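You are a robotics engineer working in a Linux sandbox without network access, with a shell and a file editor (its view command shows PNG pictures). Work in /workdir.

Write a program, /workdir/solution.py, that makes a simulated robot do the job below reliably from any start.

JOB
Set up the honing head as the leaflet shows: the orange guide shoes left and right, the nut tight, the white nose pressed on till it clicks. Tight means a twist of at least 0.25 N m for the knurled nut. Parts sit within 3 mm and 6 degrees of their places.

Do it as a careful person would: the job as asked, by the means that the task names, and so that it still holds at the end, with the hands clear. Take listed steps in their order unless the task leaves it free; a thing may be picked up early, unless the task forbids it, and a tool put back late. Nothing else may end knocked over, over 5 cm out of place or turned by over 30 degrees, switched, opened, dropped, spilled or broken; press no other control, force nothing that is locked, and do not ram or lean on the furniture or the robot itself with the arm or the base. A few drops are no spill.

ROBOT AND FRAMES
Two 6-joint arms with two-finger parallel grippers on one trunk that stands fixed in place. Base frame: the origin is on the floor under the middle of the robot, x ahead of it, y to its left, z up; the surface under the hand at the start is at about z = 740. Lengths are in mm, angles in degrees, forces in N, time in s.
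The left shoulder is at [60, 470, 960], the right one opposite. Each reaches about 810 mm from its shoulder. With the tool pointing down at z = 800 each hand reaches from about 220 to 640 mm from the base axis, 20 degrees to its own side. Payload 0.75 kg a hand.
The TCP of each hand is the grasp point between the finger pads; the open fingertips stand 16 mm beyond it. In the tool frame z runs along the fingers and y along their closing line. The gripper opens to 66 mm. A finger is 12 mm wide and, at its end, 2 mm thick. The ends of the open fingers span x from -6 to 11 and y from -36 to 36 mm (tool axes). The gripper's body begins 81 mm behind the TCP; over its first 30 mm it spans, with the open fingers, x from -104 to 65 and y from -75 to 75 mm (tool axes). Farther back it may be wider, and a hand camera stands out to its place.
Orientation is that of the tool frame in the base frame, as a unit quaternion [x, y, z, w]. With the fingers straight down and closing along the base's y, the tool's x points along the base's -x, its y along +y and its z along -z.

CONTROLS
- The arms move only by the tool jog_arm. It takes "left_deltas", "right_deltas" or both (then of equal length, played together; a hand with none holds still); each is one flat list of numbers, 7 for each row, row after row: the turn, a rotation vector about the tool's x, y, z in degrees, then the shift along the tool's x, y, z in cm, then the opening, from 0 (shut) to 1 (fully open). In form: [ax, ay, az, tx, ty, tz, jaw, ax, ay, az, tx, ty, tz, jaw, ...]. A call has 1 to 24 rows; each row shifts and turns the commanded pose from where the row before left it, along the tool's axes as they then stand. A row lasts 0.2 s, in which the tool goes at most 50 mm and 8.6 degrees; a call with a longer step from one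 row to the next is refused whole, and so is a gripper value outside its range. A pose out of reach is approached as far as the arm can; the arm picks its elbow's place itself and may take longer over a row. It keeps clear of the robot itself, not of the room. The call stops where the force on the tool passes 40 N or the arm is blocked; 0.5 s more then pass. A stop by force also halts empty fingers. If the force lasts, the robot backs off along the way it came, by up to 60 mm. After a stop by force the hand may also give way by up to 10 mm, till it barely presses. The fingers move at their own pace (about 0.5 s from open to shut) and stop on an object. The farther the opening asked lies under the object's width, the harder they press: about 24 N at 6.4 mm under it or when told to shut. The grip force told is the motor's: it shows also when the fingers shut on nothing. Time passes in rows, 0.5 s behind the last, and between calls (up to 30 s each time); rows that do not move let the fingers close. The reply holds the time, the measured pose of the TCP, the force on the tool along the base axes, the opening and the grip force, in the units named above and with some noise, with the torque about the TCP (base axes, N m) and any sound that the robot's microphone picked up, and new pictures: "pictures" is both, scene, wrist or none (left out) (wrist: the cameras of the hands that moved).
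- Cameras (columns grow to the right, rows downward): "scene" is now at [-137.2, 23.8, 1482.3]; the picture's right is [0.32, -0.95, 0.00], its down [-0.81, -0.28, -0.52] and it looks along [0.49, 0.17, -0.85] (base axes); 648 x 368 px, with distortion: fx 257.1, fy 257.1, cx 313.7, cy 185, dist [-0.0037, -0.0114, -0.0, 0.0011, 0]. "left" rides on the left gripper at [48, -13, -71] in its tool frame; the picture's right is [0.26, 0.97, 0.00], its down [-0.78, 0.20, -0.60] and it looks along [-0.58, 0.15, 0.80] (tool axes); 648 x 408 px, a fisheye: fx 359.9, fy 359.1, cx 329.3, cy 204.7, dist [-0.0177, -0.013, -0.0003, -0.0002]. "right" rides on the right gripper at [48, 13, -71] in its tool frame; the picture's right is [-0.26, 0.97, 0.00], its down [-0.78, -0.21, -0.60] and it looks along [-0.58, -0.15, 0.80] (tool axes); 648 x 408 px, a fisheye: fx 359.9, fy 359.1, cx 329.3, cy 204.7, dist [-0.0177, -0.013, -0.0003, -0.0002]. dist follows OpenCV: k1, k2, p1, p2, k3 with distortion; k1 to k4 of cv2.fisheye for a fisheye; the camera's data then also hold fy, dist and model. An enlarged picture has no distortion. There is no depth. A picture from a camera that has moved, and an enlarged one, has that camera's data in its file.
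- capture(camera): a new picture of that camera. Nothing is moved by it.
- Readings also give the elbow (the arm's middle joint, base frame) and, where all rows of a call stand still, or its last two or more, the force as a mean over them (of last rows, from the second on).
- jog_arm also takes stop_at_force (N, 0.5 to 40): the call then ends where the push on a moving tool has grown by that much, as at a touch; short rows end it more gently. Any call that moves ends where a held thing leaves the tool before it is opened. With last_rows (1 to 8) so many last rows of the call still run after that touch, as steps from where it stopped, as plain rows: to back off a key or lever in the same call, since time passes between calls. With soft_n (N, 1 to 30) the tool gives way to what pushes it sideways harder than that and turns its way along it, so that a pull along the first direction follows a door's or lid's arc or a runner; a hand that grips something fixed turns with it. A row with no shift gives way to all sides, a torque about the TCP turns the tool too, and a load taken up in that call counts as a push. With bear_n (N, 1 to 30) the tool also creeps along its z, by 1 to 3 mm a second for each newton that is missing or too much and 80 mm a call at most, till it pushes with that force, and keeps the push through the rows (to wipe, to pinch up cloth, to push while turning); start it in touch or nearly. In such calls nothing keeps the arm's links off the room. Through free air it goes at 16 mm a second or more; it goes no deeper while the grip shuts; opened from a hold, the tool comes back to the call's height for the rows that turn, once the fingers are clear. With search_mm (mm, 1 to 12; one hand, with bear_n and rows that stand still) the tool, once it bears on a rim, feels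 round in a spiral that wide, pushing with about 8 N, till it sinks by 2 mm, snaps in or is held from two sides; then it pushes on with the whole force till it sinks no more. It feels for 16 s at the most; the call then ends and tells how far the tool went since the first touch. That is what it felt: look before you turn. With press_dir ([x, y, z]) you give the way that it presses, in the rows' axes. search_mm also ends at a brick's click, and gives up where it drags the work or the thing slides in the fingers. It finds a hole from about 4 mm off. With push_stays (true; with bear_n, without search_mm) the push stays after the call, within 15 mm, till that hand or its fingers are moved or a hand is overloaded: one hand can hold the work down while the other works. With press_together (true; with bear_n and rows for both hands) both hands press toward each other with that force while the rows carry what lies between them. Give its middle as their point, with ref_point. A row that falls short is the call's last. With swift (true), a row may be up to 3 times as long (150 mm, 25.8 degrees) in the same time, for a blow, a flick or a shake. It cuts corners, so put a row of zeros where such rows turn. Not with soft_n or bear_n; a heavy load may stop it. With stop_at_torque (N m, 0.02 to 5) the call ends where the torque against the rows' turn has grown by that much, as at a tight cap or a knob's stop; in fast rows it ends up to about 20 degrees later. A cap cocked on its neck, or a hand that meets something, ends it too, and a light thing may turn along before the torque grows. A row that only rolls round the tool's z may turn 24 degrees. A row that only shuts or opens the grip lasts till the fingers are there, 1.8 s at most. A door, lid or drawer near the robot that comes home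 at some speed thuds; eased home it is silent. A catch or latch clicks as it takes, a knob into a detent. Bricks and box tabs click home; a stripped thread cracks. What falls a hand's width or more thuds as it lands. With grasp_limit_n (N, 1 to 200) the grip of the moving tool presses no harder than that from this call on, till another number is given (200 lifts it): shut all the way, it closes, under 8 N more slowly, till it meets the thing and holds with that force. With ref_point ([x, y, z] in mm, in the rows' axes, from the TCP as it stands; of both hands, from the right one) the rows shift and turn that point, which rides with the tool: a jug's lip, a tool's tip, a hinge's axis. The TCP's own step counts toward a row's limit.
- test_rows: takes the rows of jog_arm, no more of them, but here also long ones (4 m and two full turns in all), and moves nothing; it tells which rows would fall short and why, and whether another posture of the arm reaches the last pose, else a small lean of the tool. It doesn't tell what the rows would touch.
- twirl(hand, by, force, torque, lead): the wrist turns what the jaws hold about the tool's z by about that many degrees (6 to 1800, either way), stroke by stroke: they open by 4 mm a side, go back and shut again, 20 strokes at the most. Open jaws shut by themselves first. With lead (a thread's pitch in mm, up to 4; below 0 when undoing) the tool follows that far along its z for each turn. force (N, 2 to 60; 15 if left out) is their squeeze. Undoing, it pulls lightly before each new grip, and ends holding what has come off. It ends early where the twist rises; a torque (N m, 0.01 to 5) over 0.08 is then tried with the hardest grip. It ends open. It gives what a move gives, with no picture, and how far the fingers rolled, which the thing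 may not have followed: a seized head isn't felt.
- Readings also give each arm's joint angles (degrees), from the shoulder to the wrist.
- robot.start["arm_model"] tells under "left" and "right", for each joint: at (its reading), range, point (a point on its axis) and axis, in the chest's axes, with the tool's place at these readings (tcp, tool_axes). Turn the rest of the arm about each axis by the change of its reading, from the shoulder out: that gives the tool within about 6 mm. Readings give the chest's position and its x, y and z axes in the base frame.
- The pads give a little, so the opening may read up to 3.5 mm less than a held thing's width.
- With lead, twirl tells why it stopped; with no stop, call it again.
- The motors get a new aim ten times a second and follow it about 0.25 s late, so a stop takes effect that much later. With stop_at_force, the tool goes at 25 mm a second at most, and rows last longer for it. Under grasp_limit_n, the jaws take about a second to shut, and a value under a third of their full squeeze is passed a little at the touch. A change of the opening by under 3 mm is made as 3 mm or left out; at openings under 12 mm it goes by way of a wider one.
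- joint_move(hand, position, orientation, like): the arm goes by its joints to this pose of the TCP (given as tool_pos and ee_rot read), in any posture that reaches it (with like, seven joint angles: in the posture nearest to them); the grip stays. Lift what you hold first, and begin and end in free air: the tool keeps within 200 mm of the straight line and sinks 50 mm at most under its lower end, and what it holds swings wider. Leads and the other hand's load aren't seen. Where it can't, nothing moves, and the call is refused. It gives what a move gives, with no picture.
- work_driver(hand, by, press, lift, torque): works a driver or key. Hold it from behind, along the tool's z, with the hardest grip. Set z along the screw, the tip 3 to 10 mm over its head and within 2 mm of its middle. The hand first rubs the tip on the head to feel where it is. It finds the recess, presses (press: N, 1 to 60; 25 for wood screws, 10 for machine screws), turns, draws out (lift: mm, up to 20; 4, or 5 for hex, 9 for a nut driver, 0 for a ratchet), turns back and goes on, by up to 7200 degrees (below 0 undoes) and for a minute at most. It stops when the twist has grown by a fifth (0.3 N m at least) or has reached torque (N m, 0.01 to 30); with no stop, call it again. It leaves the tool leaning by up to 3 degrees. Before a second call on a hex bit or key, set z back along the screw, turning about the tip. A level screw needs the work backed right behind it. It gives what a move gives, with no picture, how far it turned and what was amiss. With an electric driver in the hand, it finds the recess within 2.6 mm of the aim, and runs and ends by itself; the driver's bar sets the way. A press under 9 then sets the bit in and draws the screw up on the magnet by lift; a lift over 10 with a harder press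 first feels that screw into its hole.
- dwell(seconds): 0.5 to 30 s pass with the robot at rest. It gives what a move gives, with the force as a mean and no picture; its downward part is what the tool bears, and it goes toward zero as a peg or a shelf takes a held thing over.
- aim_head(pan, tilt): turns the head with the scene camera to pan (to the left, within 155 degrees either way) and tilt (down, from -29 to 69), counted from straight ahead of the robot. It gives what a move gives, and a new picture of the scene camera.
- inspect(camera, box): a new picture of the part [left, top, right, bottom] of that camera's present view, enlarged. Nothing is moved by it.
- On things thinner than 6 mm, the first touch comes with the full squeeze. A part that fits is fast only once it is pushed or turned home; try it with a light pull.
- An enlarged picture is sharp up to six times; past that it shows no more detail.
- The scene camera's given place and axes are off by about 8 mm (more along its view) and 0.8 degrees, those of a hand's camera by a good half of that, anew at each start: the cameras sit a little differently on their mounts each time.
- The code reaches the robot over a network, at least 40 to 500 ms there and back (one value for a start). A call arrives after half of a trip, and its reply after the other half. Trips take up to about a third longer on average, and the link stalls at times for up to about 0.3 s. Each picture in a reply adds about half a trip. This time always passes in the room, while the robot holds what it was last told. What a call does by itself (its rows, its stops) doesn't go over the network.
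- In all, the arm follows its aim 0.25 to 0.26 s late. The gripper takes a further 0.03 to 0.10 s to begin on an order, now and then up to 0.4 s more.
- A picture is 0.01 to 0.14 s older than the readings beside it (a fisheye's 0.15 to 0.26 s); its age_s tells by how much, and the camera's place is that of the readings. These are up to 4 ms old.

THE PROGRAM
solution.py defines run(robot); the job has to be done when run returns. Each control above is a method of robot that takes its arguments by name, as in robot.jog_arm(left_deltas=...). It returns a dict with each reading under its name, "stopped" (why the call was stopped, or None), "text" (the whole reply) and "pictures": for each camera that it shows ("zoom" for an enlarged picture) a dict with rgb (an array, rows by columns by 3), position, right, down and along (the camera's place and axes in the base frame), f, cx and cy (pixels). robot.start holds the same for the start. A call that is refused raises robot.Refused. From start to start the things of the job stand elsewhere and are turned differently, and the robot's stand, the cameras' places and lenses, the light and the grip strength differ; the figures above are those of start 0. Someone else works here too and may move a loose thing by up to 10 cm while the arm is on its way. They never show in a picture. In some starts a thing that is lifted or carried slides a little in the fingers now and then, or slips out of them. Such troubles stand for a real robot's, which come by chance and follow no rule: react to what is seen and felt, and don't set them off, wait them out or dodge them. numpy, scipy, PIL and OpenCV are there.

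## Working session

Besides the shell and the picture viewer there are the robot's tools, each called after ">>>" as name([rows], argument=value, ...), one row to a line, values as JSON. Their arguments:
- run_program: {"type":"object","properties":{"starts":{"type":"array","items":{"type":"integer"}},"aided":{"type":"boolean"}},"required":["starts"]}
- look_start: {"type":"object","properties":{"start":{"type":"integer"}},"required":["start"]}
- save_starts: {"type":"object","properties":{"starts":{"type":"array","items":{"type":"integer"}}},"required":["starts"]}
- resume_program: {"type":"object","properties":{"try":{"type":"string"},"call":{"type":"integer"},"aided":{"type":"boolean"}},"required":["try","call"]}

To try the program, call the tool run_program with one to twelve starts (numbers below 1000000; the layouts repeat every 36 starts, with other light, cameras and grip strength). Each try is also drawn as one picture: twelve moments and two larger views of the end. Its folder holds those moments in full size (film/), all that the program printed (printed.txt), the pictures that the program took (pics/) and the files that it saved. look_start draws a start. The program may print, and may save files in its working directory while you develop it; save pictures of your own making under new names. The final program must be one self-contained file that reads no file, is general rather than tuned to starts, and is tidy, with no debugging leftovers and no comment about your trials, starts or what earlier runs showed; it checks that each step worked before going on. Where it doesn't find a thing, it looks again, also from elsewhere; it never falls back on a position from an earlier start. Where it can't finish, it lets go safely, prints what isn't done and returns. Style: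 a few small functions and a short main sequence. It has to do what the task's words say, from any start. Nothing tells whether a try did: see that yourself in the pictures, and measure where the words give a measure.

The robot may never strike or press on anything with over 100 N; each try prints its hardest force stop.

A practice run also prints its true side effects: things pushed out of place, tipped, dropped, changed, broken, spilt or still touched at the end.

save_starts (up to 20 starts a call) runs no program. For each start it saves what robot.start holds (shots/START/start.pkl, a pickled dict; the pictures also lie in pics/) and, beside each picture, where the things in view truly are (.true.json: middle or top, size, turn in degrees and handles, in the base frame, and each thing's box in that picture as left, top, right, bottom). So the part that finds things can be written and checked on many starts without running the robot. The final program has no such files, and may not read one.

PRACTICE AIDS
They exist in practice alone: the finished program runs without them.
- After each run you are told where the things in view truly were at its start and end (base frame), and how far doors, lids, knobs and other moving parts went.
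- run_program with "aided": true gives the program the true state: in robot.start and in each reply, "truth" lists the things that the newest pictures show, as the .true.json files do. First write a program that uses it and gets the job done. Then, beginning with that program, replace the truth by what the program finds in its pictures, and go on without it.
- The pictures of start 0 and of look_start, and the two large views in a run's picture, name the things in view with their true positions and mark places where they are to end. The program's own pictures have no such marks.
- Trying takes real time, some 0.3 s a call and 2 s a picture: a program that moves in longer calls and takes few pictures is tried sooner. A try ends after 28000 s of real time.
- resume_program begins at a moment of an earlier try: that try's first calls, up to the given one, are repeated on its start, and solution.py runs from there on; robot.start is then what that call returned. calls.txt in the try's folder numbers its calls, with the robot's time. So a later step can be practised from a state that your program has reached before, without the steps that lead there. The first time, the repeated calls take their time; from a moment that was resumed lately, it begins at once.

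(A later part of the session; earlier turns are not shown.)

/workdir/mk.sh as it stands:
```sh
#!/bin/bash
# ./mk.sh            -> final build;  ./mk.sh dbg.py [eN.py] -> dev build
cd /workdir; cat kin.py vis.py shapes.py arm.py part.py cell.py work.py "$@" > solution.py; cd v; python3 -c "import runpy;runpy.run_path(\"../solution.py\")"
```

View /workdir/runs/039_start91/film.png

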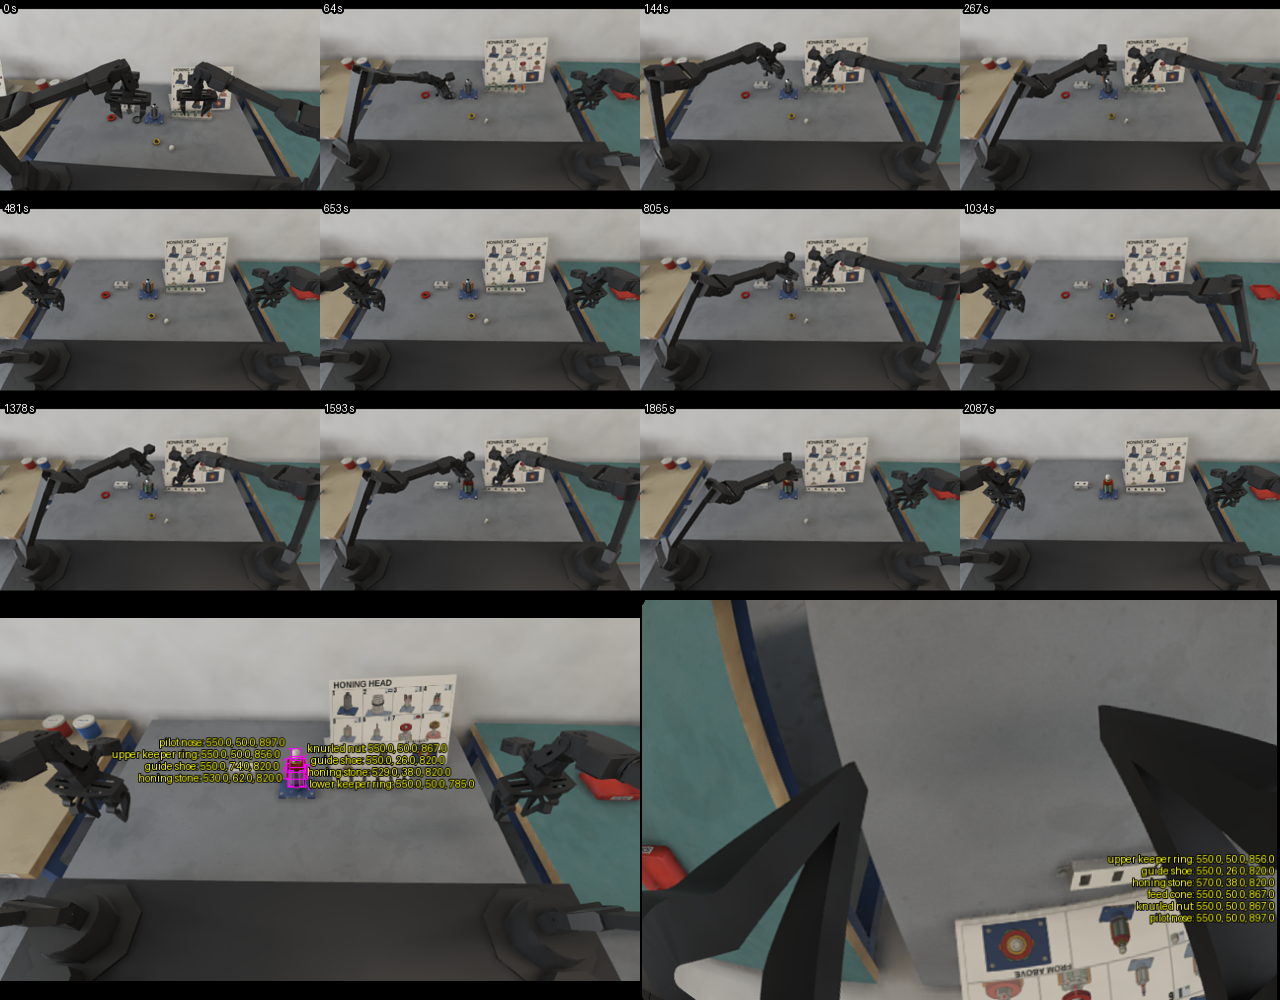

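```bash
cd /workdir && ./mk.sh && md5sum solution.py old/r39/solution.py && grep -nE "open\(|pickle|truth|import " solution.py
```

```text
8dac8768a9ea0b3d09bf4ef482fffe49  solution.py
8dac8768a9ea0b3d09bf4ef482fffe49  old/r39/solution.py
9:from contextlib import suppress
10:from functools import cached_property, lru_cache
11:from itertools import combinations, product
13:import cv2
14:import numpy as np
15:from scipy.spatial import ConvexHull
16:from scipy.spatial.transform import Rotation
```

>>> run_program(starts=[56,57,58,59,60,61,62,63,32,33,34,35])

```text
start 56: the program ran to its end; ended at 2554 s after 1338 calls; force stops 0; side effects: none; picture: runs/040_start56/film.png
truly, at the start (base frame, mm): lower keeper ring middle [454.0, 150.0, 745.0], turned -107.0 degrees; honing stone middle [580.0, -88.0, 774.0], turned -180.0 degrees; honing stone middle [580.0, -132.0, 774.0], turned -180.0 degrees; honing stone middle [580.0, -177.0, 774.0], turned -180.0 degrees; honing stone middle [580.0, -223.0, 774.0], turned -180.0 degrees; guide shoe middle [580.0, -268.0, 774.0], turned -180.0 degrees; guide shoe middle [580.0, -312.0, 774.0], turned -180.0 degrees; return spring middle [620.0, 262.0, 767.0], turned -90.0 degrees; feed cone middle [620.0, 218.0, 775.0], turned -90.0 degrees; upper keeper ring middle [490.0, 298.0, 745.0], turned -58.0 degrees; knurled nut middle [371.0, -51.0, 746.0], turned -82.0 degrees; pilot nose middle [388.0, -115.0, 753.0], turned -77.0 degrees
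truly, at the end (base frame, mm): lower keeper ring middle [550.0, 50.0, 785.0], turned -148.0 degrees; honing stone middle [529.0, 38.0, 820.0], turned -150.0 degrees; honing stone middle [530.0, 62.0, 820.0], turned 149.0 degrees; honing stone middle [570.0, 38.0, 820.0], turned -30.0 degrees; guide shoe middle [550.0, 26.0, 820.0], turned -90.0 degrees; guide shoe middle [550.0, 74.0, 820.0], turned 90.0 degrees; return spring middle [550.0, 51.0, 813.0], turned -96.0 degrees; feed cone middle [550.0, 50.0, 867.0], turned -84.0 degrees; upper keeper ring middle [550.0, 50.0, 856.0], turned -21.0 degrees; knurled nut middle [550.0, 50.0, 867.0], turned -100.0 degrees; pilot nose middle [550.0, 50.0, 897.0], turned -55.0 degrees
At the stone: stopped in row 6 (right hand): the held thing left the tool; the commanded pose is now the measured one.
At the stone: there is no free place for the stone.
The honing head is set up.

start 57: the program ran to its end; ended at 2091 s after 1393 calls; force stops 0; side effects: none; picture: runs/040_start57/film.png
truly, at the start (base frame, mm): lower keeper ring middle [399.0, 160.0, 745.0], turned -103.0 degrees; honing stone middle [580.0, -88.0, 774.0], turned 180.0 degrees; honing stone middle [580.0, -133.0, 774.0], turned 180.0 degrees; honing stone middle [580.0, -178.0, 774.0], turned 180.0 degrees; honing stone middle [580.0, -223.0, 774.0], turned 180.0 degrees; guide shoe middle [580.0, -268.0, 774.0], turned 180.0 degrees; guide shoe middle [580.0, -313.0, 774.0], turned 180.0 degrees; return spring middle [620.0, 262.0, 767.0], turned -90.0 degrees; feed cone middle [620.0, 218.0, 775.0], turned -90.0 degrees; upper keeper ring middle [440.0, 322.0, 745.0], turned -64.0 degrees; knurled nut middle [501.0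, -73.0, 746.0], turned -96.0 degrees; pilot nose middle [398.0, -71.0, 753.0], turned -75.0 degrees
truly, at the end (base frame, mm): lower keeper ring middle [550.0, 50.0, 785.0], turned -64.0 degrees; honing stone middle [529.0, 62.0, 820.0], turned 150.0 degrees; honing stone middle [570.0, 38.0, 820.0], turned -29.0 degrees; honing stone middle [529.0, 38.0, 820.0], turned -149.0 degrees; guide shoe middle [550.0, 74.0, 820.0], turned 90.0 degrees; guide shoe middle [550.0, 26.0, 820.0], turned -93.0 degrees; return spring middle [550.0, 50.0, 813.0], turned -98.0 degrees; feed cone middle [550.0, 50.0, 867.0], turned -84.0 degrees; upper keeper ring middle [550.0, 50.0, 856.0], turned 14.0 degrees; knurled nut middle [550.0, 50.0, 867.0], turned -166.0 degrees; pilot nose middle [550.0, 50.0, 897.0], turned -53.0 degrees
At the black ring: the black ring isn't home.
The honing head is set up.

start 58: the program ran to its end; ended at 1868 s after 1301 calls; force stops 0; side effects: none; picture: runs/040_start58/film.png
truly, at the start (base frame, mm): lower keeper ring middle [392.0, 196.0, 745.0], turned -65.0 degrees; honing stone middle [580.0, -88.0, 774.0], turned -180.0 degrees; honing stone middle [580.0, -132.0, 774.0], turned -180.0 degrees; honing stone middle [580.0, -177.0, 774.0], turned -180.0 degrees; honing stone middle [580.0, -223.0, 774.0], turned -180.0 degrees; guide shoe middle [580.0, -268.0, 774.0], turned -180.0 degrees; guide shoe middle [580.0, -312.0, 774.0], turned -180.0 degrees; return spring middle [620.0, 262.0, 767.0], turned -90.0 degrees; feed cone middle [620.0, 218.0, 775.0], turned -90.0 degrees; upper keeper ring middle [506.0, 318.0, 745.0], turned -80.0 degrees; knurled nut middle [341.0, 3.0, 746.0], turned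 -69.0 degrees; pilot nose middle [424.0, -163.0, 753.0], turned -51.0 degrees
truly, at the end (base frame, mm): lower keeper ring middle [550.0, 50.0, 785.0], turned -115.0 degrees; honing stone middle [571.0, 38.0, 820.0], turned -30.0 degrees; honing stone middle [529.0, 38.0, 820.0], turned -150.0 degrees; honing stone middle [530.0, 62.0, 820.0], turned 150.0 degrees; guide shoe middle [550.0, 74.0, 820.0], turned 90.0 degrees; guide shoe middle [550.0, 27.0, 820.0], turned -91.0 degrees; return spring middle [549.0, 50.0, 813.0], turned -91.0 degrees; feed cone middle [550.0, 50.0, 867.0], turned -81.0 degrees; upper keeper ring middle [549.0, 50.0, 856.0], turned -24.0 degrees; knurled nut middle [550.0, 50.0, 867.0], turned -8.0 degrees; pilot nose middle [550.0, 50.0, 897.0], turned -54.0 degrees
At the nut: the nut isn't where it was.
The honing head is set up.

start 59: the program ran to its end; ended at 2047 s after 1336 calls; force stops 0; side effects: none; picture: runs/040_start59/film.png
truly, at the start (base frame, mm): lower keeper ring middle [341.0, 105.0, 745.0], turned -58.0 degrees; honing stone middle [580.0, -88.0, 774.0], turned -180.0 degrees; honing stone middle [580.0, -132.0, 774.0], turned -180.0 degrees; honing stone middle [580.0, -177.0, 774.0], turned -180.0 degrees; honing stone middle [580.0, -223.0, 774.0], turned -180.0 degrees; guide shoe middle [580.0, -268.0, 774.0], turned -180.0 degrees; guide shoe middle [580.0, -312.0, 774.0], turned -180.0 degrees; return spring middle [620.0, 262.0, 767.0], turned -90.0 degrees; feed cone middle [620.0, 218.0, 775.0], turned -90.0 degrees; upper keeper ring middle [511.0, 315.0, 745.0], turned -125.0 degrees; knurled nut middle [350.0, 10.0, 746.0], turned -76.0 degrees; pilot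 nose middle [435.0, -78.0, 753.0], turned -55.0 degrees
truly, at the end (base frame, mm): lower keeper ring middle [550.0, 50.0, 785.0], turned 0.0 degrees; honing stone middle [529.0, 38.0, 820.0], turned -150.0 degrees; honing stone middle [529.0, 62.0, 820.0], turned 150.0 degrees; honing stone middle [570.0, 39.0, 820.0], turned -30.0 degrees; guide shoe middle [550.0, 74.0, 820.0], turned 90.0 degrees; guide shoe middle [550.0, 26.0, 820.0], turned -90.0 degrees; return spring middle [550.0, 51.0, 813.0], turned -99.0 degrees; feed cone middle [550.0, 50.0, 867.0], turned -79.0 degrees; upper keeper ring middle [551.0, 49.0, 856.0], turned -91.0 degrees; knurled nut middle [550.0, 50.0, 867.0], turned -113.0 degrees; pilot nose middle [550.0, 50.0, 897.0], turned -33.0 degrees
At the black ring: the black ring isn't where it was.
At the black ring: the black ring isn't home.
The honing head is set up.

start 60: the program ran to its end; ended at 2287 s after 1289 calls; force stops 0; side effects: none; picture: runs/040_start60/film.png
truly, at the start (base frame, mm): lower keeper ring middle [511.0, 169.0, 745.0], turned -75.0 degrees; honing stone middle [580.0, -88.0, 774.0], turned 180.0 degrees; honing stone middle [580.0, -133.0, 774.0], turned 180.0 degrees; honing stone middle [580.0, -178.0, 774.0], turned 180.0 degrees; honing stone middle [580.0, -223.0, 774.0], turned 180.0 degrees; guide shoe middle [580.0, -268.0, 774.0], turned 180.0 degrees; guide shoe middle [580.0, -313.0, 774.0], turned 180.0 degrees; return spring middle [620.0, 262.0, 767.0], turned -90.0 degrees; feed cone middle [620.0, 218.0, 775.0], turned -90.0 degrees; upper keeper ring middle [381.0, 217.0, 745.0], turned -112.0 degrees; knurled nut middle [439.0, -111.0, 746.0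], turned -54.0 degrees; pilot nose middle [354.0, -130.0, 753.0], turned -119.0 degrees; leaflet middle [734.0, -204.0, 873.0], turned -92.0 degrees
truly, at the end (base frame, mm): lower keeper ring middle [550.0, 50.0, 785.0], turned -41.0 degrees; honing stone middle [530.0, 38.0, 820.0], turned -150.0 degrees; honing stone middle [530.0, 62.0, 820.0], turned 150.0 degrees; honing stone middle [570.0, 38.0, 820.0], turned -30.0 degrees; guide shoe middle [550.0, 74.0, 820.0], turned 90.0 degrees; guide shoe middle [550.0, 27.0, 820.0], turned -89.0 degrees; return spring middle [550.0, 50.0, 813.0], turned -101.0 degrees; feed cone middle [550.0, 50.0, 867.0], turned -82.0 degrees; upper keeper ring middle [550.0, 49.0, 856.0], turned -126.0 degrees; knurled nut middle [550.0, 50.0, 867.0], turned -89.0 degrees; pilot nose middle [550.0, 50.0, 897.0], turned -99.0 degrees
At the stone: stopped in row 4 (right hand): the held thing left the tool; the commanded pose is now the measured one.
The honing head is set up.

start 61: the program ran to its end; ended at 2215 s after 1402 calls; force stops 0; side effects: none; picture: runs/040_start61/film.png
truly, at the start (base frame, mm): lower keeper ring middle [411.0, 200.0, 745.0], turned -53.0 degrees; honing stone middle [580.0, -88.0, 774.0], turned 180.0 degrees; honing stone middle [580.0, -133.0, 774.0], turned 180.0 degrees; honing stone middle [580.0, -178.0, 774.0], turned 180.0 degrees; honing stone middle [580.0, -223.0, 774.0], turned 180.0 degrees; guide shoe middle [580.0, -268.0, 774.0], turned 180.0 degrees; guide shoe middle [580.0, -313.0, 774.0], turned 180.0 degrees; return spring middle [620.0, 262.0, 767.0], turned -90.0 degrees; feed cone middle [620.0, 218.0, 775.0], turned -90.0 degrees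; upper keeper ring middle [535.0, 311.0, 745.0], turned -112.0 degrees; knurled nut middle [440.0, -131.0, 746.0], turned -100.0 degrees; pilot nose middle [536.0, -156.0, 753.0], turned -92.0 degrees
truly, at the end (base frame, mm): lower keeper ring middle [550.0, 50.0, 785.0], turned -1.0 degrees; honing stone middle [530.0, 38.0, 820.0], turned -150.0 degrees; honing stone middle [570.0, 39.0, 820.0], turned -29.0 degrees; honing stone middle [530.0, 61.0, 820.0], turned 150.0 degrees; guide shoe middle [550.0, 26.0, 820.0], turned -90.0 degrees; guide shoe middle [550.0, 73.0, 820.0], turned 90.0 degrees; return spring middle [550.0, 51.0, 813.0], turned -106.0 degrees; feed cone middle [550.0, 50.0, 867.0], turned -84.0 degrees; upper keeper ring middle [550.0, 50.0, 856.0], turned -81.0 degrees; knurled nut middle [550.0, 50.0, 867.0], turned -130.0 degrees; pilot nose middle [550.0, 50.0, 897.0], turned -101.0 degrees
At the guide shoe: stopped in row 5 (right hand): the held thing left the tool; the commanded pose is now the measured one.
At the stone: the left hand can't reach [576.  27. 945.].
At the stone: stopped in row 7 (left hand): the held thing left the tool; the commanded pose is now the measured one.
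The honing head is set up.

start 62: the program ran to its end; ended at 1927 s after 1275 calls; force stops 0; side effects: none; picture: runs/040_start62/film.png
truly, at the start (base frame, mm): lower keeper ring middle [470.0, 90.0, 745.0], turned -110.0 degrees; honing stone middle [580.0, -88.0, 774.0], turned -180.0 degrees; honing stone middle [580.0, -132.0, 774.0], turned -180.0 degrees; honing stone middle [580.0, -177.0, 774.0], turned -180.0 degrees; honing stone middle [580.0, -223.0, 774.0], turned -180.0 degrees; guide shoe middle [580.0, -268.0, 774.0], turned -180.0 degrees; guide shoe middle [580.0, -312.0, 774.0], turned -180.0 degrees; return spring middle [620.0, 262.0, 767.0], turned -90.0 degrees; feed cone middle [620.0, 218.0, 775.0], turned -90.0 degrees; upper keeper ring middle [505.0, 238.0, 745.0], turned -75.0 degrees; knurled nut middle [377.0, -17.0, 746.0], turned -63.0 degrees; pilot nose middle [519.0, -102.0, 753.0], turned -94.0 degrees
truly, at the end (base frame, mm): lower keeper ring middle [550.0, 50.0, 785.0], turned -150.0 degrees; honing stone middle [530.0, 38.0, 820.0], turned -150.0 degrees; honing stone middle [570.0, 39.0, 820.0], turned -30.0 degrees; honing stone middle [530.0, 62.0, 820.0], turned 149.0 degrees; guide shoe middle [550.0, 26.0, 820.0], turned -90.0 degrees; guide shoe middle [550.0, 74.0, 820.0], turned 90.0 degrees; return spring middle [550.0, 51.0, 813.0], turned -84.0 degrees; feed cone middle [550.0, 50.0, 867.0], turned -81.0 degrees; upper keeper ring middle [550.0, 50.0, 856.0], turned -44.0 degrees; knurled nut middle [550.0, 50.0, 867.0], turned -68.0 degrees; pilot nose middle [550.0, 50.0, 897.0], turned -116.0 degrees
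At the nut: the nut isn't where it was.
The honing head is set up.

start 63: the program ran to its end; ended at 9265 s after 5395 calls; force stops 0; side effects: none; picture: runs/040_start63/film.png
truly, at the start (base frame, mm): lower keeper ring middle [464.0, 194.0, 745.0], turned -114.0 degrees; honing stone middle [580.0, -88.0, 774.0], turned -180.0 degrees; honing stone middle [580.0, -132.0, 774.0], turned -180.0 degrees; honing stone middle [580.0, -177.0, 774.0], turned -180.0 degrees; honing stone middle [580.0, -223.0, 774.0], turned -180.0 degrees; guide shoe middle [580.0, -268.0, 774.0], turned -180.0 degrees; guide shoe middle [580.0, -312.0, 774.0], turned -180.0 degrees; return spring middle [620.0, 262.0, 767.0], turned -90.0 degrees; feed cone middle [620.0, 218.0, 775.0], turned -90.0 degrees; upper keeper ring middle [496.0, 299.0, 745.0], turned -66.0 degrees; knurled nut middle [343.0, -10.0, 746.0], turned -89.0 degrees; pilot nose middle [415.0, -65.0, 753.0], turned -57.0 degrees
truly, at the end (base frame, mm): lower keeper ring middle [550.0, 50.0, 785.0], turned -81.0 degrees; honing stone middle [529.0, 62.0, 820.0], turned 150.0 degrees; honing stone middle [530.0, 39.0, 820.0], turned -150.0 degrees; guide shoe middle [550.0, 73.0, 820.0], turned 89.0 degrees; guide shoe middle [550.0, 26.0, 820.0], turned -90.0 degrees; return spring middle [549.0, 50.0, 813.0], turned -100.0 degrees; feed cone middle [550.0, 50.0, 867.0], turned -84.0 degrees; upper keeper ring middle [549.0, 50.0, 856.0], turned -32.0 degrees; knurled nut middle [550.0, 49.0, 867.0], turned -30.0 degrees; pilot nose middle [415.0, -65.0, 753.0], turned -57.0 degrees
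At the guide shoe: stopped in row 4 (right hand): the held thing left the tool; the commanded pose is now the measured one.
At the nut: stopped in row 6 (left hand): the held thing left the tool; the commanded pose is now the measured one.
At the nut: the nut doesn't get tight.
At the nut: the nut doesn't get tight.
At the nut: the nut doesn't get tight.
At the nut: the nut doesn't get tight.
At the nut: the fingers missed the nut.
At the nut: the nut doesn't get tight.
At the nut: the nut doesn't get tight.
At the nut: the nut doesn't get tight.
At the nut: the nut doesn't get tight.
At the nut: the fingers missed the nut.
At the nut: the nut doesn't get tight.
At the nut: the nut doesn't get tight.
At the nut: the nut doesn't get tight.
Giving up: the nut can't be put in its place.
Not fitted: nut, nose

start 32: the program ran to its end; ended at 2388 s after 1382 calls; force stops 0; side effects: none; picture: runs/040_start32/film.png
truly, at the start (base frame, mm): lower keeper ring middle [364.0, 167.0, 745.0], turned -94.0 degrees; honing stone middle [580.0, -88.0, 774.0], turned -180.0 degrees; honing stone middle [580.0, -132.0, 774.0], turned -180.0 degrees; honing stone middle [580.0, -177.0, 774.0], turned -180.0 degrees; honing stone middle [580.0, -223.0, 774.0], turned -180.0 degrees; guide shoe middle [580.0, -268.0, 774.0], turned -180.0 degrees; guide shoe middle [580.0, -312.0, 774.0], turned -180.0 degrees; return spring middle [620.0, 262.0, 767.0], turned -90.0 degrees; feed cone middle [620.0, 218.0, 775.0], turned -90.0 degrees; upper keeper ring middle [524.0, 210.0, 745.0], turned -114.0 degrees; knurled nut middle [456.0, -56.0, 746.0], turned -75.0 degrees; pilot nose middle [399.0, -175.0, 753.0], turned -95.0 degrees
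truly, at the end (base frame, mm): lower keeper ring middle [550.0, 50.0, 785.0], turned -42.0 degrees; honing stone middle [571.0, 38.0, 820.0], turned -29.0 degrees; honing stone middle [530.0, 62.0, 820.0], turned 152.0 degrees; honing stone middle [529.0, 38.0, 820.0], turned -150.0 degrees; guide shoe middle [550.0, 74.0, 820.0], turned 90.0 degrees; guide shoe middle [550.0, 26.0, 820.0], turned -90.0 degrees; return spring middle [550.0, 51.0, 813.0], turned -106.0 degrees; feed cone middle [550.0, 50.0, 867.0], turned -80.0 degrees; upper keeper ring middle [551.0, 50.0, 856.0], turned -83.0 degrees; knurled nut middle [550.0, 50.0, 867.0], turned -72.0 degrees; pilot nose middle [550.0, 50.0, 897.0], turned 168.0 degrees
At the black ring: the black ring isn't where it was.
At the guide shoe: stopped in row 9 (left hand): the held thing left the tool; the commanded pose is now the measured one.
At the stone: stopped in row 6 (left hand): the held thing left the tool; the commanded pose is now the measured one.
At the nut: stopped in row 6 (left hand): the held thing left the tool; the commanded pose is now the measured one.
The honing head is set up.

start 33: the program ran to its end; ended at 2923 s after 1545 calls; force stops 0; side effects: none; picture: runs/040_start33/film.png
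truly, at the start (base frame, mm): lower keeper ring middle [382.0, 96.0, 745.0], turned -75.0 degrees; honing stone middle [580.0, -88.0, 774.0], turned 180.0 degrees; honing stone middle [580.0, -133.0, 774.0], turned 180.0 degrees; honing stone middle [580.0, -178.0, 774.0], turned 180.0 degrees; honing stone middle [580.0, -223.0, 774.0], turned 180.0 degrees; guide shoe middle [580.0, -268.0, 774.0], turned 180.0 degrees; guide shoe middle [580.0, -313.0, 774.0], turned 180.0 degrees; return spring middle [620.0, 262.0, 767.0], turned -90.0 degrees; feed cone middle [620.0, 218.0, 775.0], turned -90.0 degrees; upper keeper ring middle [503.0, 184.0, 745.0], turned -75.0 degrees; knurled nut middle [481.0, -85.0, 746.0], turned -68.0 degrees; pilot nose middle [431.0, -155.0, 753.0], turned -99.0 degrees
truly, at the end (base frame, mm): lower keeper ring middle [550.0, 50.0, 785.0], turned -120.0 degrees; honing stone middle [570.0, 38.0, 820.0], turned -31.0 degrees; honing stone middle [529.0, 62.0, 820.0], turned 150.0 degrees; honing stone middle [530.0, 38.0, 820.0], turned -150.0 degrees; guide shoe middle [550.0, 73.0, 820.0], turned 89.0 degrees; guide shoe middle [550.0, 26.0, 820.0], turned -90.0 degrees; return spring middle [550.0, 50.0, 813.0], turned -98.0 degrees; feed cone middle [550.0, 50.0, 867.0], turned -81.0 degrees; upper keeper ring middle [551.0, 50.0, 856.0], turned 35.0 degrees; knurled nut middle [550.0, 50.0, 867.0], turned -95.0 degrees; pilot nose middle [550.0, 50.0, 897.0], turned -108.0 degrees
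At the guide shoe: stopped in row 7 (left hand): the held thing left the tool; the commanded pose is now the measured one.
At the stone: stopped in row 5 (right hand): the held thing left the tool; the commanded pose is now the measured one.
At the stone: stopped in row 9 (left hand): the held thing left the tool; the commanded pose is now the measured one.
At the stone: stopped in row 7 (left hand): the held thing left the tool; the commanded pose is now the measured one.
The honing head is set up.

start 34: the program ran to its end; ended at 2166 s after 1342 calls; force stops 0; side effects: none; picture: runs/040_start34/film.png
truly, at the start (base frame, mm): lower keeper ring middle [459.0, 111.0, 745.0], turned -93.0 degrees; honing stone middle [580.0, -88.0, 774.0], turned 180.0 degrees; honing stone middle [580.0, -133.0, 774.0], turned 180.0 degrees; honing stone middle [580.0, -178.0, 774.0], turned 180.0 degrees; honing stone middle [580.0, -223.0, 774.0], turned 180.0 degrees; guide shoe middle [580.0, -268.0, 774.0], turned 180.0 degrees; guide shoe middle [580.0, -313.0, 774.0], turned 180.0 degrees; return spring middle [620.0, 262.0, 767.0], turned -90.0 degrees; feed cone middle [620.0, 218.0, 775.0], turned -90.0 degrees; upper keeper ring middle [384.0, 203.0, 745.0], turned -111.0 degrees; knurled nut middle [435.0, 29.0, 746.0], turned -77.0 degrees; pilot nose middle [490.0, -107.0, 753.0], turned -87.0 degrees
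truly, at the end (base frame, mm): lower keeper ring middle [550.0, 50.0, 785.0], turned -57.0 degrees; honing stone middle [530.0, 38.0, 820.0], turned -150.0 degrees; honing stone middle [530.0, 62.0, 820.0], turned 149.0 degrees; honing stone middle [571.0, 38.0, 820.0], turned -30.0 degrees; guide shoe middle [550.0, 73.0, 820.0], turned 90.0 degrees; guide shoe middle [550.0, 26.0, 820.0], turned -90.0 degrees; return spring middle [550.0, 51.0, 813.0], turned -101.0 degrees; feed cone middle [550.0, 50.0, 867.0], turned -79.0 degrees; upper keeper ring middle [551.0, 50.0, 856.0], turned -62.0 degrees; knurled nut middle [550.0, 50.0, 867.0], turned -117.0 degrees; pilot nose middle [550.0, 50.0, 897.0], turned -94.0 degrees
At the black ring: the black ring isn't where it was.
At the stone: stopped in row 4 (left hand): the held thing left the tool; the commanded pose is now the measured one.
The honing head is set up.

start 35: the program ran to its end; ended at 1848 s after 1272 calls; force stops 0; side effects: none; picture: runs/040_start35/film.png
truly, at the start (base frame, mm): lower keeper ring middle [373.0, 143.0, 745.0], turned -93.0 degrees; honing stone middle [580.0, -88.0, 774.0], turned 180.0 degrees; honing stone middle [580.0, -133.0, 774.0], turned 180.0 degrees; honing stone middle [580.0, -178.0, 774.0], turned 180.0 degrees; honing stone middle [580.0, -223.0, 774.0], turned 180.0 degrees; guide shoe middle [580.0, -268.0, 774.0], turned 180.0 degrees; guide shoe middle [580.0, -313.0, 774.0], turned 180.0 degrees; return spring middle [620.0, 262.0, 767.0], turned -90.0 degrees; feed cone middle [620.0, 218.0, 775.0], turned -90.0 degrees; upper keeper ring middle [457.0, 169.0, 745.0], turned -89.0 degrees; knurled nut middle [411.0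, 3.0, 746.0], turned -102.0 degrees; pilot nose middle [434.0, -164.0, 753.0], turned -107.0 degrees
truly, at the end (base frame, mm): lower keeper ring middle [550.0, 50.0, 785.0], turned -135.0 degrees; honing stone middle [571.0, 38.0, 820.0], turned -30.0 degrees; honing stone middle [529.0, 38.0, 820.0], turned -150.0 degrees; honing stone middle [529.0, 62.0, 820.0], turned 150.0 degrees; guide shoe middle [550.0, 26.0, 820.0], turned -90.0 degrees; guide shoe middle [550.0, 74.0, 820.0], turned 90.0 degrees; return spring middle [550.0, 50.0, 813.0], turned -85.0 degrees; feed cone middle [550.0, 50.0, 867.0], turned -79.0 degrees; upper keeper ring middle [550.0, 49.0, 856.0], turned -41.0 degrees; knurled nut middle [550.0, 50.0, 867.0], turned -137.0 degrees; pilot nose middle [550.0, 50.0, 897.0], turned 154.0 degrees
The honing head is set up.
```

```bash
cd /workdir && md5sum solution.py && ls runs/040_start63 && ls runs/040_start63/pics | wc -l && head -c 1500 runs/040_start63/calls.txt && echo ... && grep -n "stop_at_torque\|torque" runs/040_start63/calls.txt | head -60 | cut -c1-260
```

```text
8dac8768a9ea0b3d09bf4ef482fffe49  solution.py
calls.txt
film
film.png
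pics
printed.txt
solution.py
1296
1 3.1 s jog_arm
2 4.3 s jog_arm
3 5.6 s jog_arm
4 5.9 s inspect
5 9.2 s jog_arm
6 10.4 s jog_arm
7 11.8 s jog_arm
8 12.1 s inspect
9 13.8 s aim_head
10 14.1 s inspect
11 19.1 s aim_head
12 19.5 s inspect
13 24.4 s jog_arm
14 25.4 s jog_arm
15 28.8 s jog_arm
16 30.1 s jog_arm
17 30.4 s inspect
18 31.4 s inspect
19 33.2 s jog_arm
20 36.9 s jog_arm
21 37.9 s jog_arm
22 41.2 s jog_arm
23 42.5 s aim_head
24 42.8 s inspect
25 46.6 s jog_arm
26 48.6 s jog_arm
27 48.8 s inspect
28 51.0 s jog_arm
29 51.3 s inspect
30 53.3 s jog_arm
31 54.8 s jog_arm
32 56.4 s jog_arm
33 57.9 s jog_arm
34 58.1 s inspect
35 60.3 s jog_arm
36 61.9 s jog_arm
37 63.5 s jog_arm
38 65.0 s jog_arm
39 66.5 s jog_arm
40 68.1 s jog_arm
41 69.6 s jog_arm
42 71.3 s jog_arm
43 73.9 s jog_arm
44 74.1 s inspect
45 76.7 s jog_arm
46 79.3 s jog_arm
47 80.7 s jog_arm
48 84.0 s jog_arm
49 85.4 s jog_arm
50 85.6 s inspect
51 86.6 s inspect
52 88.7 s jog_arm
53 90.2 s jog_arm
54 91.8 s jog_arm
55 93.3 s jog_arm
56 94.8 s jog_arm
57 96.4 s jog_arm
58 96.6 s inspect
59 97.5 s inspect
60 99.8 s jog_arm
61 101.3 s jog_arm
62 102.9 s jog_arm
63 104.4 s jog_arm
64 106.0 s jog_arm
65 107.5 s jog_arm
66 109.1 s jog_arm
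67 110.6 s jog_arm
68 112.1 s jog_arm
69 113.7 s jog_arm
70 115.3 s jog_arm
71 116.9 s jog_arm
72 118.4 s jog_arm
73 119.9 s jog_arm
74 121.5 s jog_arm
75 121.7 s inspect
76 122.7 s inspect
77 125.0 s jog_arm
78 126.5 s jog_arm
79 128.1 s jog_arm
80 129.6 s jog_arm
81 131.2 s jog_arm
82 132.7 s jog_arm
83 134.2 s jo...
```

View /workdir/runs/040_start63/film.png

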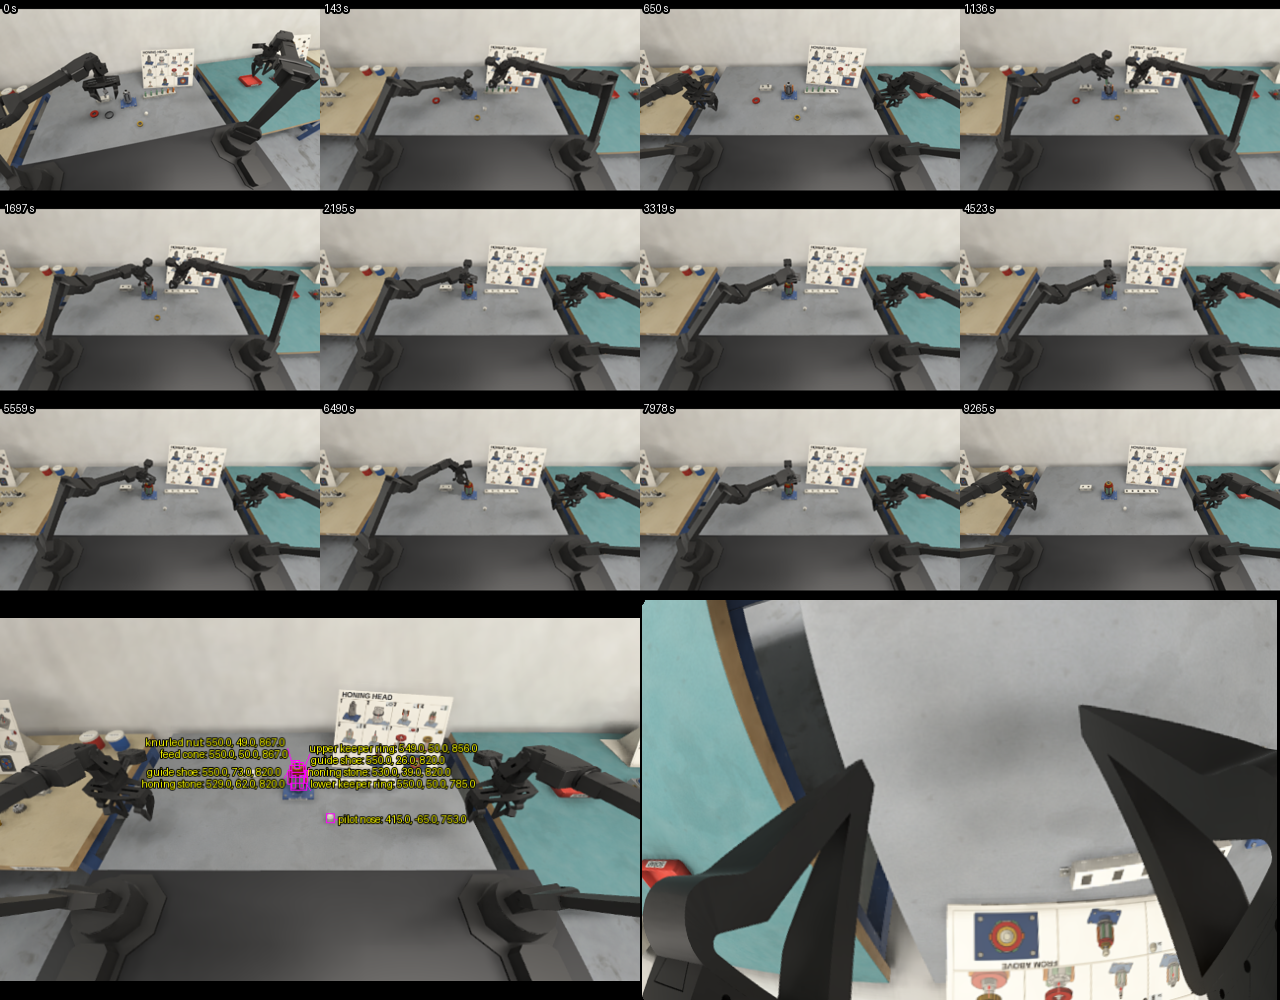

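```bash
cd /workdir && cat arm.py && cat e32.py && cat state.py | head -c 600
```

```text
# Moving an arm

PLAY = np.radians([0.28, 0.85, 0.5, 0.1, 0.13, 0.32])  # how far friction holds each joint behind its command
JITTER = np.radians([0.08, 0.13, 0.22, 0.25, 0.25, 0.25])  # a joint that turns by less may not have moved at all
MOUNT = shift(2, 0, 16.3)  # from the TCP to the middle of the fingertips
TOUCH, JAMMED = 5.5, 22  # N as read: from below, and from any side
BEARING = -40  # the way in which the left hand faces the stand
SCATTER = np.r_[np.zeros((1, 3)), np.random.default_rng(0).normal(size=(1500, 3))]


class Trouble(Exception):
    """A step didn't work."""


class Stopped(Trouble):
    """The robot ended a move early."""


def rows_between(A, B, stride):
    way = gap(A, B)
    n = int(max(size(way[:3]) / stride, np.degrees(size(way[3:])) / 8)) + 1
    return [moved(A, way * (i + 1) / n) for i in range(n)]


class Arm:
    """One arm. Poses are true poses of the hand: the point midway between the fingertips."""

    JOINTS = [0, 1, 3, 4, 5, 6]

    def __init__(self, robot, side):
        self.robot, self.side = robot, side
        model, chest = robot.start["arm_model"][side], np.array(robot.start["chest position"])
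        self.rest = np.array(model["at"])[self.JOINTS]
        self.limits = np.array(model["range"])[self.JOINTS]
        self.points = np.array(model["point"])[self.JOINTS] + chest
        self.axes = np.array(model["axis"])[self.JOINTS]
        self.tool = pose(ortho(np.array(model["tool_axes"]).T), model["tcp"] + chest)
        self.shoulder = self.points[1]
        self.heard = []
        self.note(robot.start)
        self.lens = robot.start["pictures"][side]
        self.wrist = inv(camera_pose(self.lens)) @ self.read
        self.eye = inv(self.wrist @ MOUNT)
        self.command, self.slack, self.jaw = self.read, np.zeros(6), 66.0
        self.bias = np.zeros(12)
        self.doubt = np.diag(np.r_[np.radians([1, 1, 1, 2, 2.5, 4]), 10, 10, 6, np.radians([1, 1, 1])] ** 2)
        self.last_sight, self.held = self.read, None

    def note(self, reply):
        self.reply = reply
        self.read = pose(Rotation.from_quat(reply[self.side + "_ee_rot"]).as_matrix(),
                         reply[self.side + "_tool_pos"])
        self.joints = np.array(reply[self.side + "_joint angles"])[self.JOINTS]
        self.width = reply[self.side + "_grip_width"]
        self.heard += [line for line in reply["text"].splitlines() if line.startswith("heard")]
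        force = reply.get(self.side + "_mean force") or reply[self.side + "_wrist_force"]
        self.push, self.strain = force[2], size(force)
        self.roll_torque = -self.read[:3, 2] @ reply[self.side + "_moment"]

    def forward(self, joints):
        """The hand's pose by the arm's model, and how it changes with each joint."""
        T, axes, points = np.eye(4), [], []
        for axis, point, angle in zip(self.axes, self.points, np.radians(joints - self.rest)):
            axes.append(T[:3, :3] @ axis)
            points.append(apply(T, point))
            T = T @ twist(np.r_[0, 0, 0, axis * angle], point)
        T = T @ self.tool @ MOUNT
        return T, np.c_[np.cross(axes, T[:3, 3] - points), axes].T

    def solve(self, goal, joints):
        """Joint angles for a hand pose, and by how many degrees they keep off limits and singularities."""
        scale = np.array([1, 1, 1, 200, 200, 200])
        for _ in range(30):
            T, J = self.forward(joints)
            miss, J = gap(T, goal) * scale, J * scale[:, None]
            if size(miss) < 0.1:
                room = np.minimum(joints - self.limits[:, 0], self.limits[:, 1] - joints).min()
                return joints, min(room, joints[2] - 21, joints[4] - 8)
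            step = np.degrees(np.linalg.solve(J.T @ J + 4 * np.eye(6), J.T @ miss))
            joints = np.clip(joints + step * min(1, 20 / np.abs(step).max()), *self.limits.T)
        return joints, -size(miss) - 20

    def stretch(self, goal):
        """The way from the shoulder to the wrist when the hand is at goal."""
        return goal[:3, 3] - self.bias[6:9] - 216 * goal[:3, 2] - self.shoulder

    def posture(self, goal):
        """Like solve, but whatever the arm's present posture."""
        way, goal = self.stretch(goal), shift(*-self.bias[6:9]) @ goal
        if size(way) > 612:
            return self.joints, 612 - size(way) - 20
        waist = self.rest[0] + self.axes[0, 2] * (heading(way) - heading(self.points[4] - self.shoulder))
        roll = (heading(goal[:, 1]) - 90 - heading(way) + 180) % 360 - 180
        return self.solve(goal, np.array([waist, 35, 75, 0, 60, -roll * self.axes[0, 2]]))

    def room(self, *goals):
        """By how many degrees the joints keep off limits and singularities at all these poses."""
        return min(self.posture(goal)[1] for goal in goals)

    def detour(self, A, B):
        """Poses to pass on a wide turn from A to B, so that each joint goes the way that it can."""
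        a, b = self.posture(A)[0], self.posture(B)[0]
        if np.abs(a - b).max() < 100 and size(gap(A, B)[3:]) < 1.8:
            return []
        poses = [(self.forward(a + t * (b - a))[0], A[2, 3] + t * (B[2, 3] - A[2, 3])) for t in (0.25, 0.5, 0.75)]
        return [self.within_reach(shift(z=z - T[2, 3]) @ T) for T, z in poses]

    def within_reach(self, goal):
        """The goal, drawn toward the shoulder as far as the arm needs."""
        inward = np.r_[polar(5, heading(self.shoulder - goal[:3, 3]))[0], 0]
        while size(self.stretch(goal)) > 592 and size((goal[:3, 3] - self.shoulder)[:2]) > 300:
            goal = shift(*inward) @ goal
        return goal

    def slopes(self, joints):
        """How the hand's true pose depends on the bias: an offset of each joint, then a shift and a turn."""
        return np.c_[self.forward(joints)[1], np.eye(6)]

    @property
    def hand(self):
        return moved(self.read @ MOUNT, self.slopes(self.joints) @ self.bias)

    def reading_for(self, goal):
        """What the motors read when the hand truly is at goal."""
        joints = self.solve(goal, self.joints)[0]
        return moved(goal, -self.slopes(joints) @ self.bias) @ inv(MOUNT)

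    def jog(self, path, hold=2, **options):
        """Send the commanded tool through the given poses, a row each, and keep track of the joints' play."""
        joints, hand, poses = self.joints, self.read @ MOUNT, [self.command] + path
        steps = np.array([gap(A, B) for A, B in zip(poses, path)] + [np.zeros(6)] * hold)
        rows = [[*np.degrees(step[3:] @ T[:3, :3]), *step[:3] @ T[:3, :3] / 10, self.jaw / 66]
                for step, T in zip(steps, poses + poses[-1:] * hold)]
        for first in range(0, len(rows), 24):
            deltas = np.round(rows[first:first + 24], 5).ravel().tolist()
            try:
                self.note(self.robot.jog_arm(**{self.side + "_deltas": deltas}, **options))
            except self.robot.Refused as refusal:
                raise Trouble(f"a move of the {self.side} hand was refused: {refusal}") from refusal
            if self.reply["stopped"]:
                self.command, self.slack = self.read, np.zeros(6)
                raise Stopped(self.reply["stopped"])
        J = self.forward(self.joints)[1]
        turns = [np.linalg.solve(J, gap(A @ MOUNT, B @ MOUNT)) for A, B in zip(poses, path)]
        if np.abs(steps[:, 3:]).max() < 1e-6 and np.abs(steps).sum() < 40:
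            turned = np.radians(self.joints - joints)
            turned += np.linalg.pinv(J[:3]) @ (gap(hand, self.read @ MOUNT)[:3] - J[:3] @ turned)
            lag = self.slack + sum(turns) - turned
            sure = (turned * np.sign(lag) > JITTER) | (np.abs(lag) > PLAY)
            self.slack = lag - 0.7 * sure * (lag - np.sign(lag) * PLAY)
            self.command = poses[-1]
        else:
            for turn in turns:
                self.slack = np.clip(self.slack + turn, -PLAY, PLAY)
            self.command = self.ideal()
        return self.reply

    def ideal(self):
        """The command that leaves the arm at rest where it is."""
        return moved(self.read @ MOUNT, self.forward(self.joints)[1] @ self.slack) @ inv(MOUNT)

    def line(self, target, stride):
        path, joints = rows_between(self.command, target, stride), self.joints
        for T in path:
            joints, room = self.solve(T @ MOUNT, joints)
            if room < -6:
                raise Trouble(f"the {self.side} hand can't reach {T[:3, 3].round()}")
        return path

    def move(self, goal, stride=35, hold=2):
        """Go straight to a pose through free air, to within a few millimetres."""
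        self.command, goal = self.ideal(), self.reading_for(goal) @ MOUNT
        J = self.forward(self.solve(goal, self.joints)[0])[1]
        turns = np.linalg.solve(J, gap(self.read @ MOUNT, goal))
        slack = np.clip(self.slack + 8 * turns, -PLAY, PLAY)
        return self.jog(self.line(moved(goal, J @ slack) @ inv(MOUNT), stride), hold)

    def untwist(self):
        """If the wrist has got straight or bent over, bring it round by its joints, high in free air."""
        if self.joints[4] < 8:
            place = np.r_[self.hand[:2, 3], TABLE + 250]
            goal = self.within_reach(aim(heading(place - self.shoulder), 0, place))
            like, tool = np.insert(self.posture(goal)[0], 2, 0), goal @ inv(MOUNT)
            with suppress(self.robot.Refused):
                self.note(self.robot.joint_move(hand=self.side, position=tool[:3, 3].tolist(), like=like.tolist(),
                                                orientation=Rotation.from_matrix(tool[:3, :3]).as_quat().tolist()))
            self.command, self.slack = self.read, np.zeros(6)

    def sweep(self, goals, **options):
        """Go through poses that lie a row apart."""
        self.command, path = self.ideal(), []
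        joints, slack, last = self.joints, self.slack, self.read @ MOUNT
        for goal in goals:
            goal = self.reading_for(goal) @ MOUNT
            joints = self.solve(goal, joints)[0]
            J = self.forward(joints)[1]
            slack = np.clip(slack + 2 * np.linalg.solve(J, gap(last, goal)), -PLAY, PLAY)
            path.append(moved(goal, J @ slack) @ inv(MOUNT))
            last = goal
        steps = zip([self.command] + path, path)
        return self.jog([T for A, B in steps for T in rows_between(A, B, 35)], **options)

    def creep(self, way, point=(0, 0, 0)):
        """Shift a point that rides with the hand by a short way, allowing for the joints' play."""
        J = self.forward(self.joints)[1]
        effect = J[:3] + np.cross(J[3:].T, self.hand[:3, :3] @ point).T
        drive, step = np.linalg.inv(J)[:, :3], np.array(way, float)
        for radius in (10, 4, 1.5, 0.5, 0.15):
            steps = step + radius * SCATTER
            lag, cost = self.slack + steps @ drive.T, 0.001 * (steps ** 2).sum(1)
            cost += 0.15 * (np.degrees(steps @ drive[2]) ** 2)
            for doubt, weight in ((-0.4, 0.3), (-0.1, 1), (0.2, 0.1)):
                far = PLAY * (1 + doubt)
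                turns = lag - np.clip(lag, -np.where(self.slack > 0, far, PLAY), np.where(self.slack > 0, PLAY, far))
                cost += weight * ((turns @ effect.T - way) ** 2 @ [1, 1, 0.3])
            step = steps[np.argmin(cost)]
        self.jog([shift(*step * part) @ self.command for part in (0.5, 1)])

    def miss(self, goal, point):
        return apply(goal, point) - apply(self.hand, point)

    def settle(self, goal, across=1.0, height=1.5, point=(0, 0, 0)):
        """Bring a point that rides with the hand to where goal has it, through free air."""
        for _ in range(8):
            miss = self.miss(goal, point)
            if size(miss[:2]) < across and abs(miss[2]) < height:
                return True
            if self.push > TOUCH:
                break
            self.creep(miss, point)
        return False

    def lower(self, goal, stride, point=(0, 0, 0), force=TOUCH):
        """Sink to the goal's height, keeping over it; False if something holds the hand up before."""
        heights = [np.inf] * 3
        for _ in range(int(12 - 1.5 * self.miss(goal, point)[2] / stride)):
            miss = self.miss(goal, point)
            if miss[2] > -0.8:
                return True
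            heights.append(-miss[2])
            if self.push > force or self.strain > JAMMED and heights[-4] - heights[-1] < 0.6:
                break
            self.creep([*np.clip(miss[:2], -2, 2), np.clip(miss[2], -stride, -1.5)], point)
        return False

    def rise(self, goal, stride):
        """Rise to the goal's height, keeping under it."""
        for _ in range(12):
            miss = self.miss(goal, (0, 0, 0))
            if miss[2] > 1.5:
                self.creep([*np.clip(miss[:2], -2, 2), min(miss[2], stride)])

    def unload(self):
        """Take back the push that the hand has built up."""
        for _ in range(4):
            if self.push > TOUCH - 1:
                self.jog(rows_between(self.command, shift(z=1.6 * (self.push - 1)) @ self.command, 30))

    def grip(self, width, force=200):
        self.jaw = width
        self.jog([], 1, grasp_limit_n=force)

    def picture(self, points, margin):
        """An enlarged picture of some points and of what lies within margin (mm) of them."""
        v = apply(inv(self.hand @ self.eye), points)
        off = np.arctan2(np.hypot(v[:, :1], v[:, 1:2]), v[:, 2:])
        pixels = [self.lens["cx"], self.lens["cy"]] + self.lens["f"] * off * unit(v[:, :2])
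        border = self.lens["f"] * margin / np.linalg.norm(v, axis=1, keepdims=True)
        frame = np.array([648, 408])
        low = np.clip((pixels - border).min(0), 0, frame - 60)
        high = np.clip((pixels + border).max(0), low + 60, frame)
        box = [int(x) for x in (*low, *high)]
        picture = Picture(self.robot.inspect(camera=self.side, box=box)["pictures"]["zoom"])
        self.read = picture.T @ self.wrist
        picture.T = self.hand @ self.eye
        picture.cover = [(fingers_shape(self.width), self.hand)]
        return picture

    def calibrate(self):
        """Find where the camera sits, from how it sees the fingertips."""
        for width, turn in ((30, 0), (40, 30), (22, -60), (34, 15)):
            self.grip(width)
            self.move(self.hand @ spin(turn))
            picture = self.picture(apply(self.hand, [[0, 0, -10]]), 36)
            (fingers, hand), picture.cover = picture.cover[0], []
            guesses = [shift(*depth * picture.T[:3, 2]) @ hand for depth in (-8, 0, 8)]
            seen, score = best(locate([picture], fingers, T, T[:3, 3], belief(6, 0.5), 18) for T in guesses)
            if score > 0.7:
                self.eye = inv(seen) @ picture.T
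                return
        raise Trouble(f"the {self.side} camera doesn't make out its fingers")

    def sight(self, picture, shape, place, others=()):
        """Learn from a fixed thing in a new picture where the hand truly is; corrects the picture too."""
        way = gap(self.last_sight, self.read)
        far = min(1, size(way[:3]) / 250 + size(way[3:]) / 2 + 0.04)
        doubt = self.doubt + np.diag(np.r_[np.zeros(6), [5 * far] * 3, [np.radians(0.7 * far)] * 3] ** 2)
        H, hand = self.slopes(self.joints), self.hand
        spread = H @ doubt @ H.T
        radius, angle = (2.5 * np.sqrt(np.diag(spread)[k:k + 3].max()) for k in (0, 3))
        turns = (0, -4, 4, -8, 8) if angle > 0.08 else (0,)
        for depths in ((0,), (-radius / 2, 0, radius / 2)):
            seen, score = locate([picture], shape, place, hand[:3, 3], np.linalg.inv(spread),
                                 np.clip(radius, 2 + 3 * len(depths), 40), others, turns, depths)
            if score > 0.62:
                break
        if score < 0.5:
            return False
        gain = doubt @ H.T @ np.linalg.inv(spread)
        self.bias = self.bias + gain @ gap(hand, place @ inv(seen) @ hand)
        self.doubt = doubt - gain @ (spread - np.linalg.inv(belief(0.3, 0.2))) @ gain.T
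        self.last_sight = self.read
        change = place @ inv(seen)
        picture.T = change @ picture.T
        picture.cover[0] = (picture.cover[0][0], change @ hand)
        return True


def run(robot):
    import base64, zlib
    VERBOSE[0] = True
    robot = Counting(robot)
    now = robot.dwell(seconds=1)
    pics = {s: robot.capture(camera=s)['pictures'][s] for s in ('left', 'right')}
    robot.start = {**now, **pickle.loads(zlib.decompress(base64.b64decode(STATE))), 'pictures': pics}
    cell = Cell(robot); ring = cell.parts[0]
    ring.pose = shift(550, 50, TABLE + 66)
    try:
        survey(cell)
        cell.before = cell.scan()
        ring.pose = cell.stand @ ring.seat
        print('RECOVER', recover(cell, ring))
        _mount(cell, ring)
    except Exception:
        print('CRASH', traceback.format_exc())
    finally:
        _out.flush()

STATE = 'eJxrYJn6lo0BDGqnaPRwJhblxufmp6TmTAFxWXJS00rALKbEkimxUzTcHTx/BL5uldvh7mDoZVuw+DqXOwMUuDsEK1/nsi1Y4r5/StVD93Ui1e4OoTdnAsEsoK4HYDWpPaxFiXnpqSCjQKYdSH0A1QtlpIJFo2AmBjYgROH2wBhgUQe47WkOSCbgMNcBKhrfgE8t0JUF+Zl5JTBXOvjB7KhNgDAOeCA7AUMa1YUEpJMOQKXLDKCMgjMgcBYiXSgAFc3YAxZ1d8h/CQ5UiHTJC6h07GVjEABKC4MZUOmL0AiI84HqTvwDMTy1hyWxIrMY5keM0HXf/wHJlfYvjRJrpG8Futs/3tlTp6HCjeoJTN0o0gR073+87pnhjwUTgOqUF80pn5Xtbr9Rt9yw/ygrDt32VmaPXss460Kku67o2Mx7c8B9/8SLftZnTVe427//FwNk2wD9yFack5mSCvZlJwSk9jCXJBdA0nIJLOjjNkMDz6MYEng9nCX5+TnxiRWp8BDa//6/nseL5XLu9inQ5G3fmap9+XCiMMQZaXL+ZfE31sFtd7eHugfix06DfbxvNXrhokDzYK4sBe
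```

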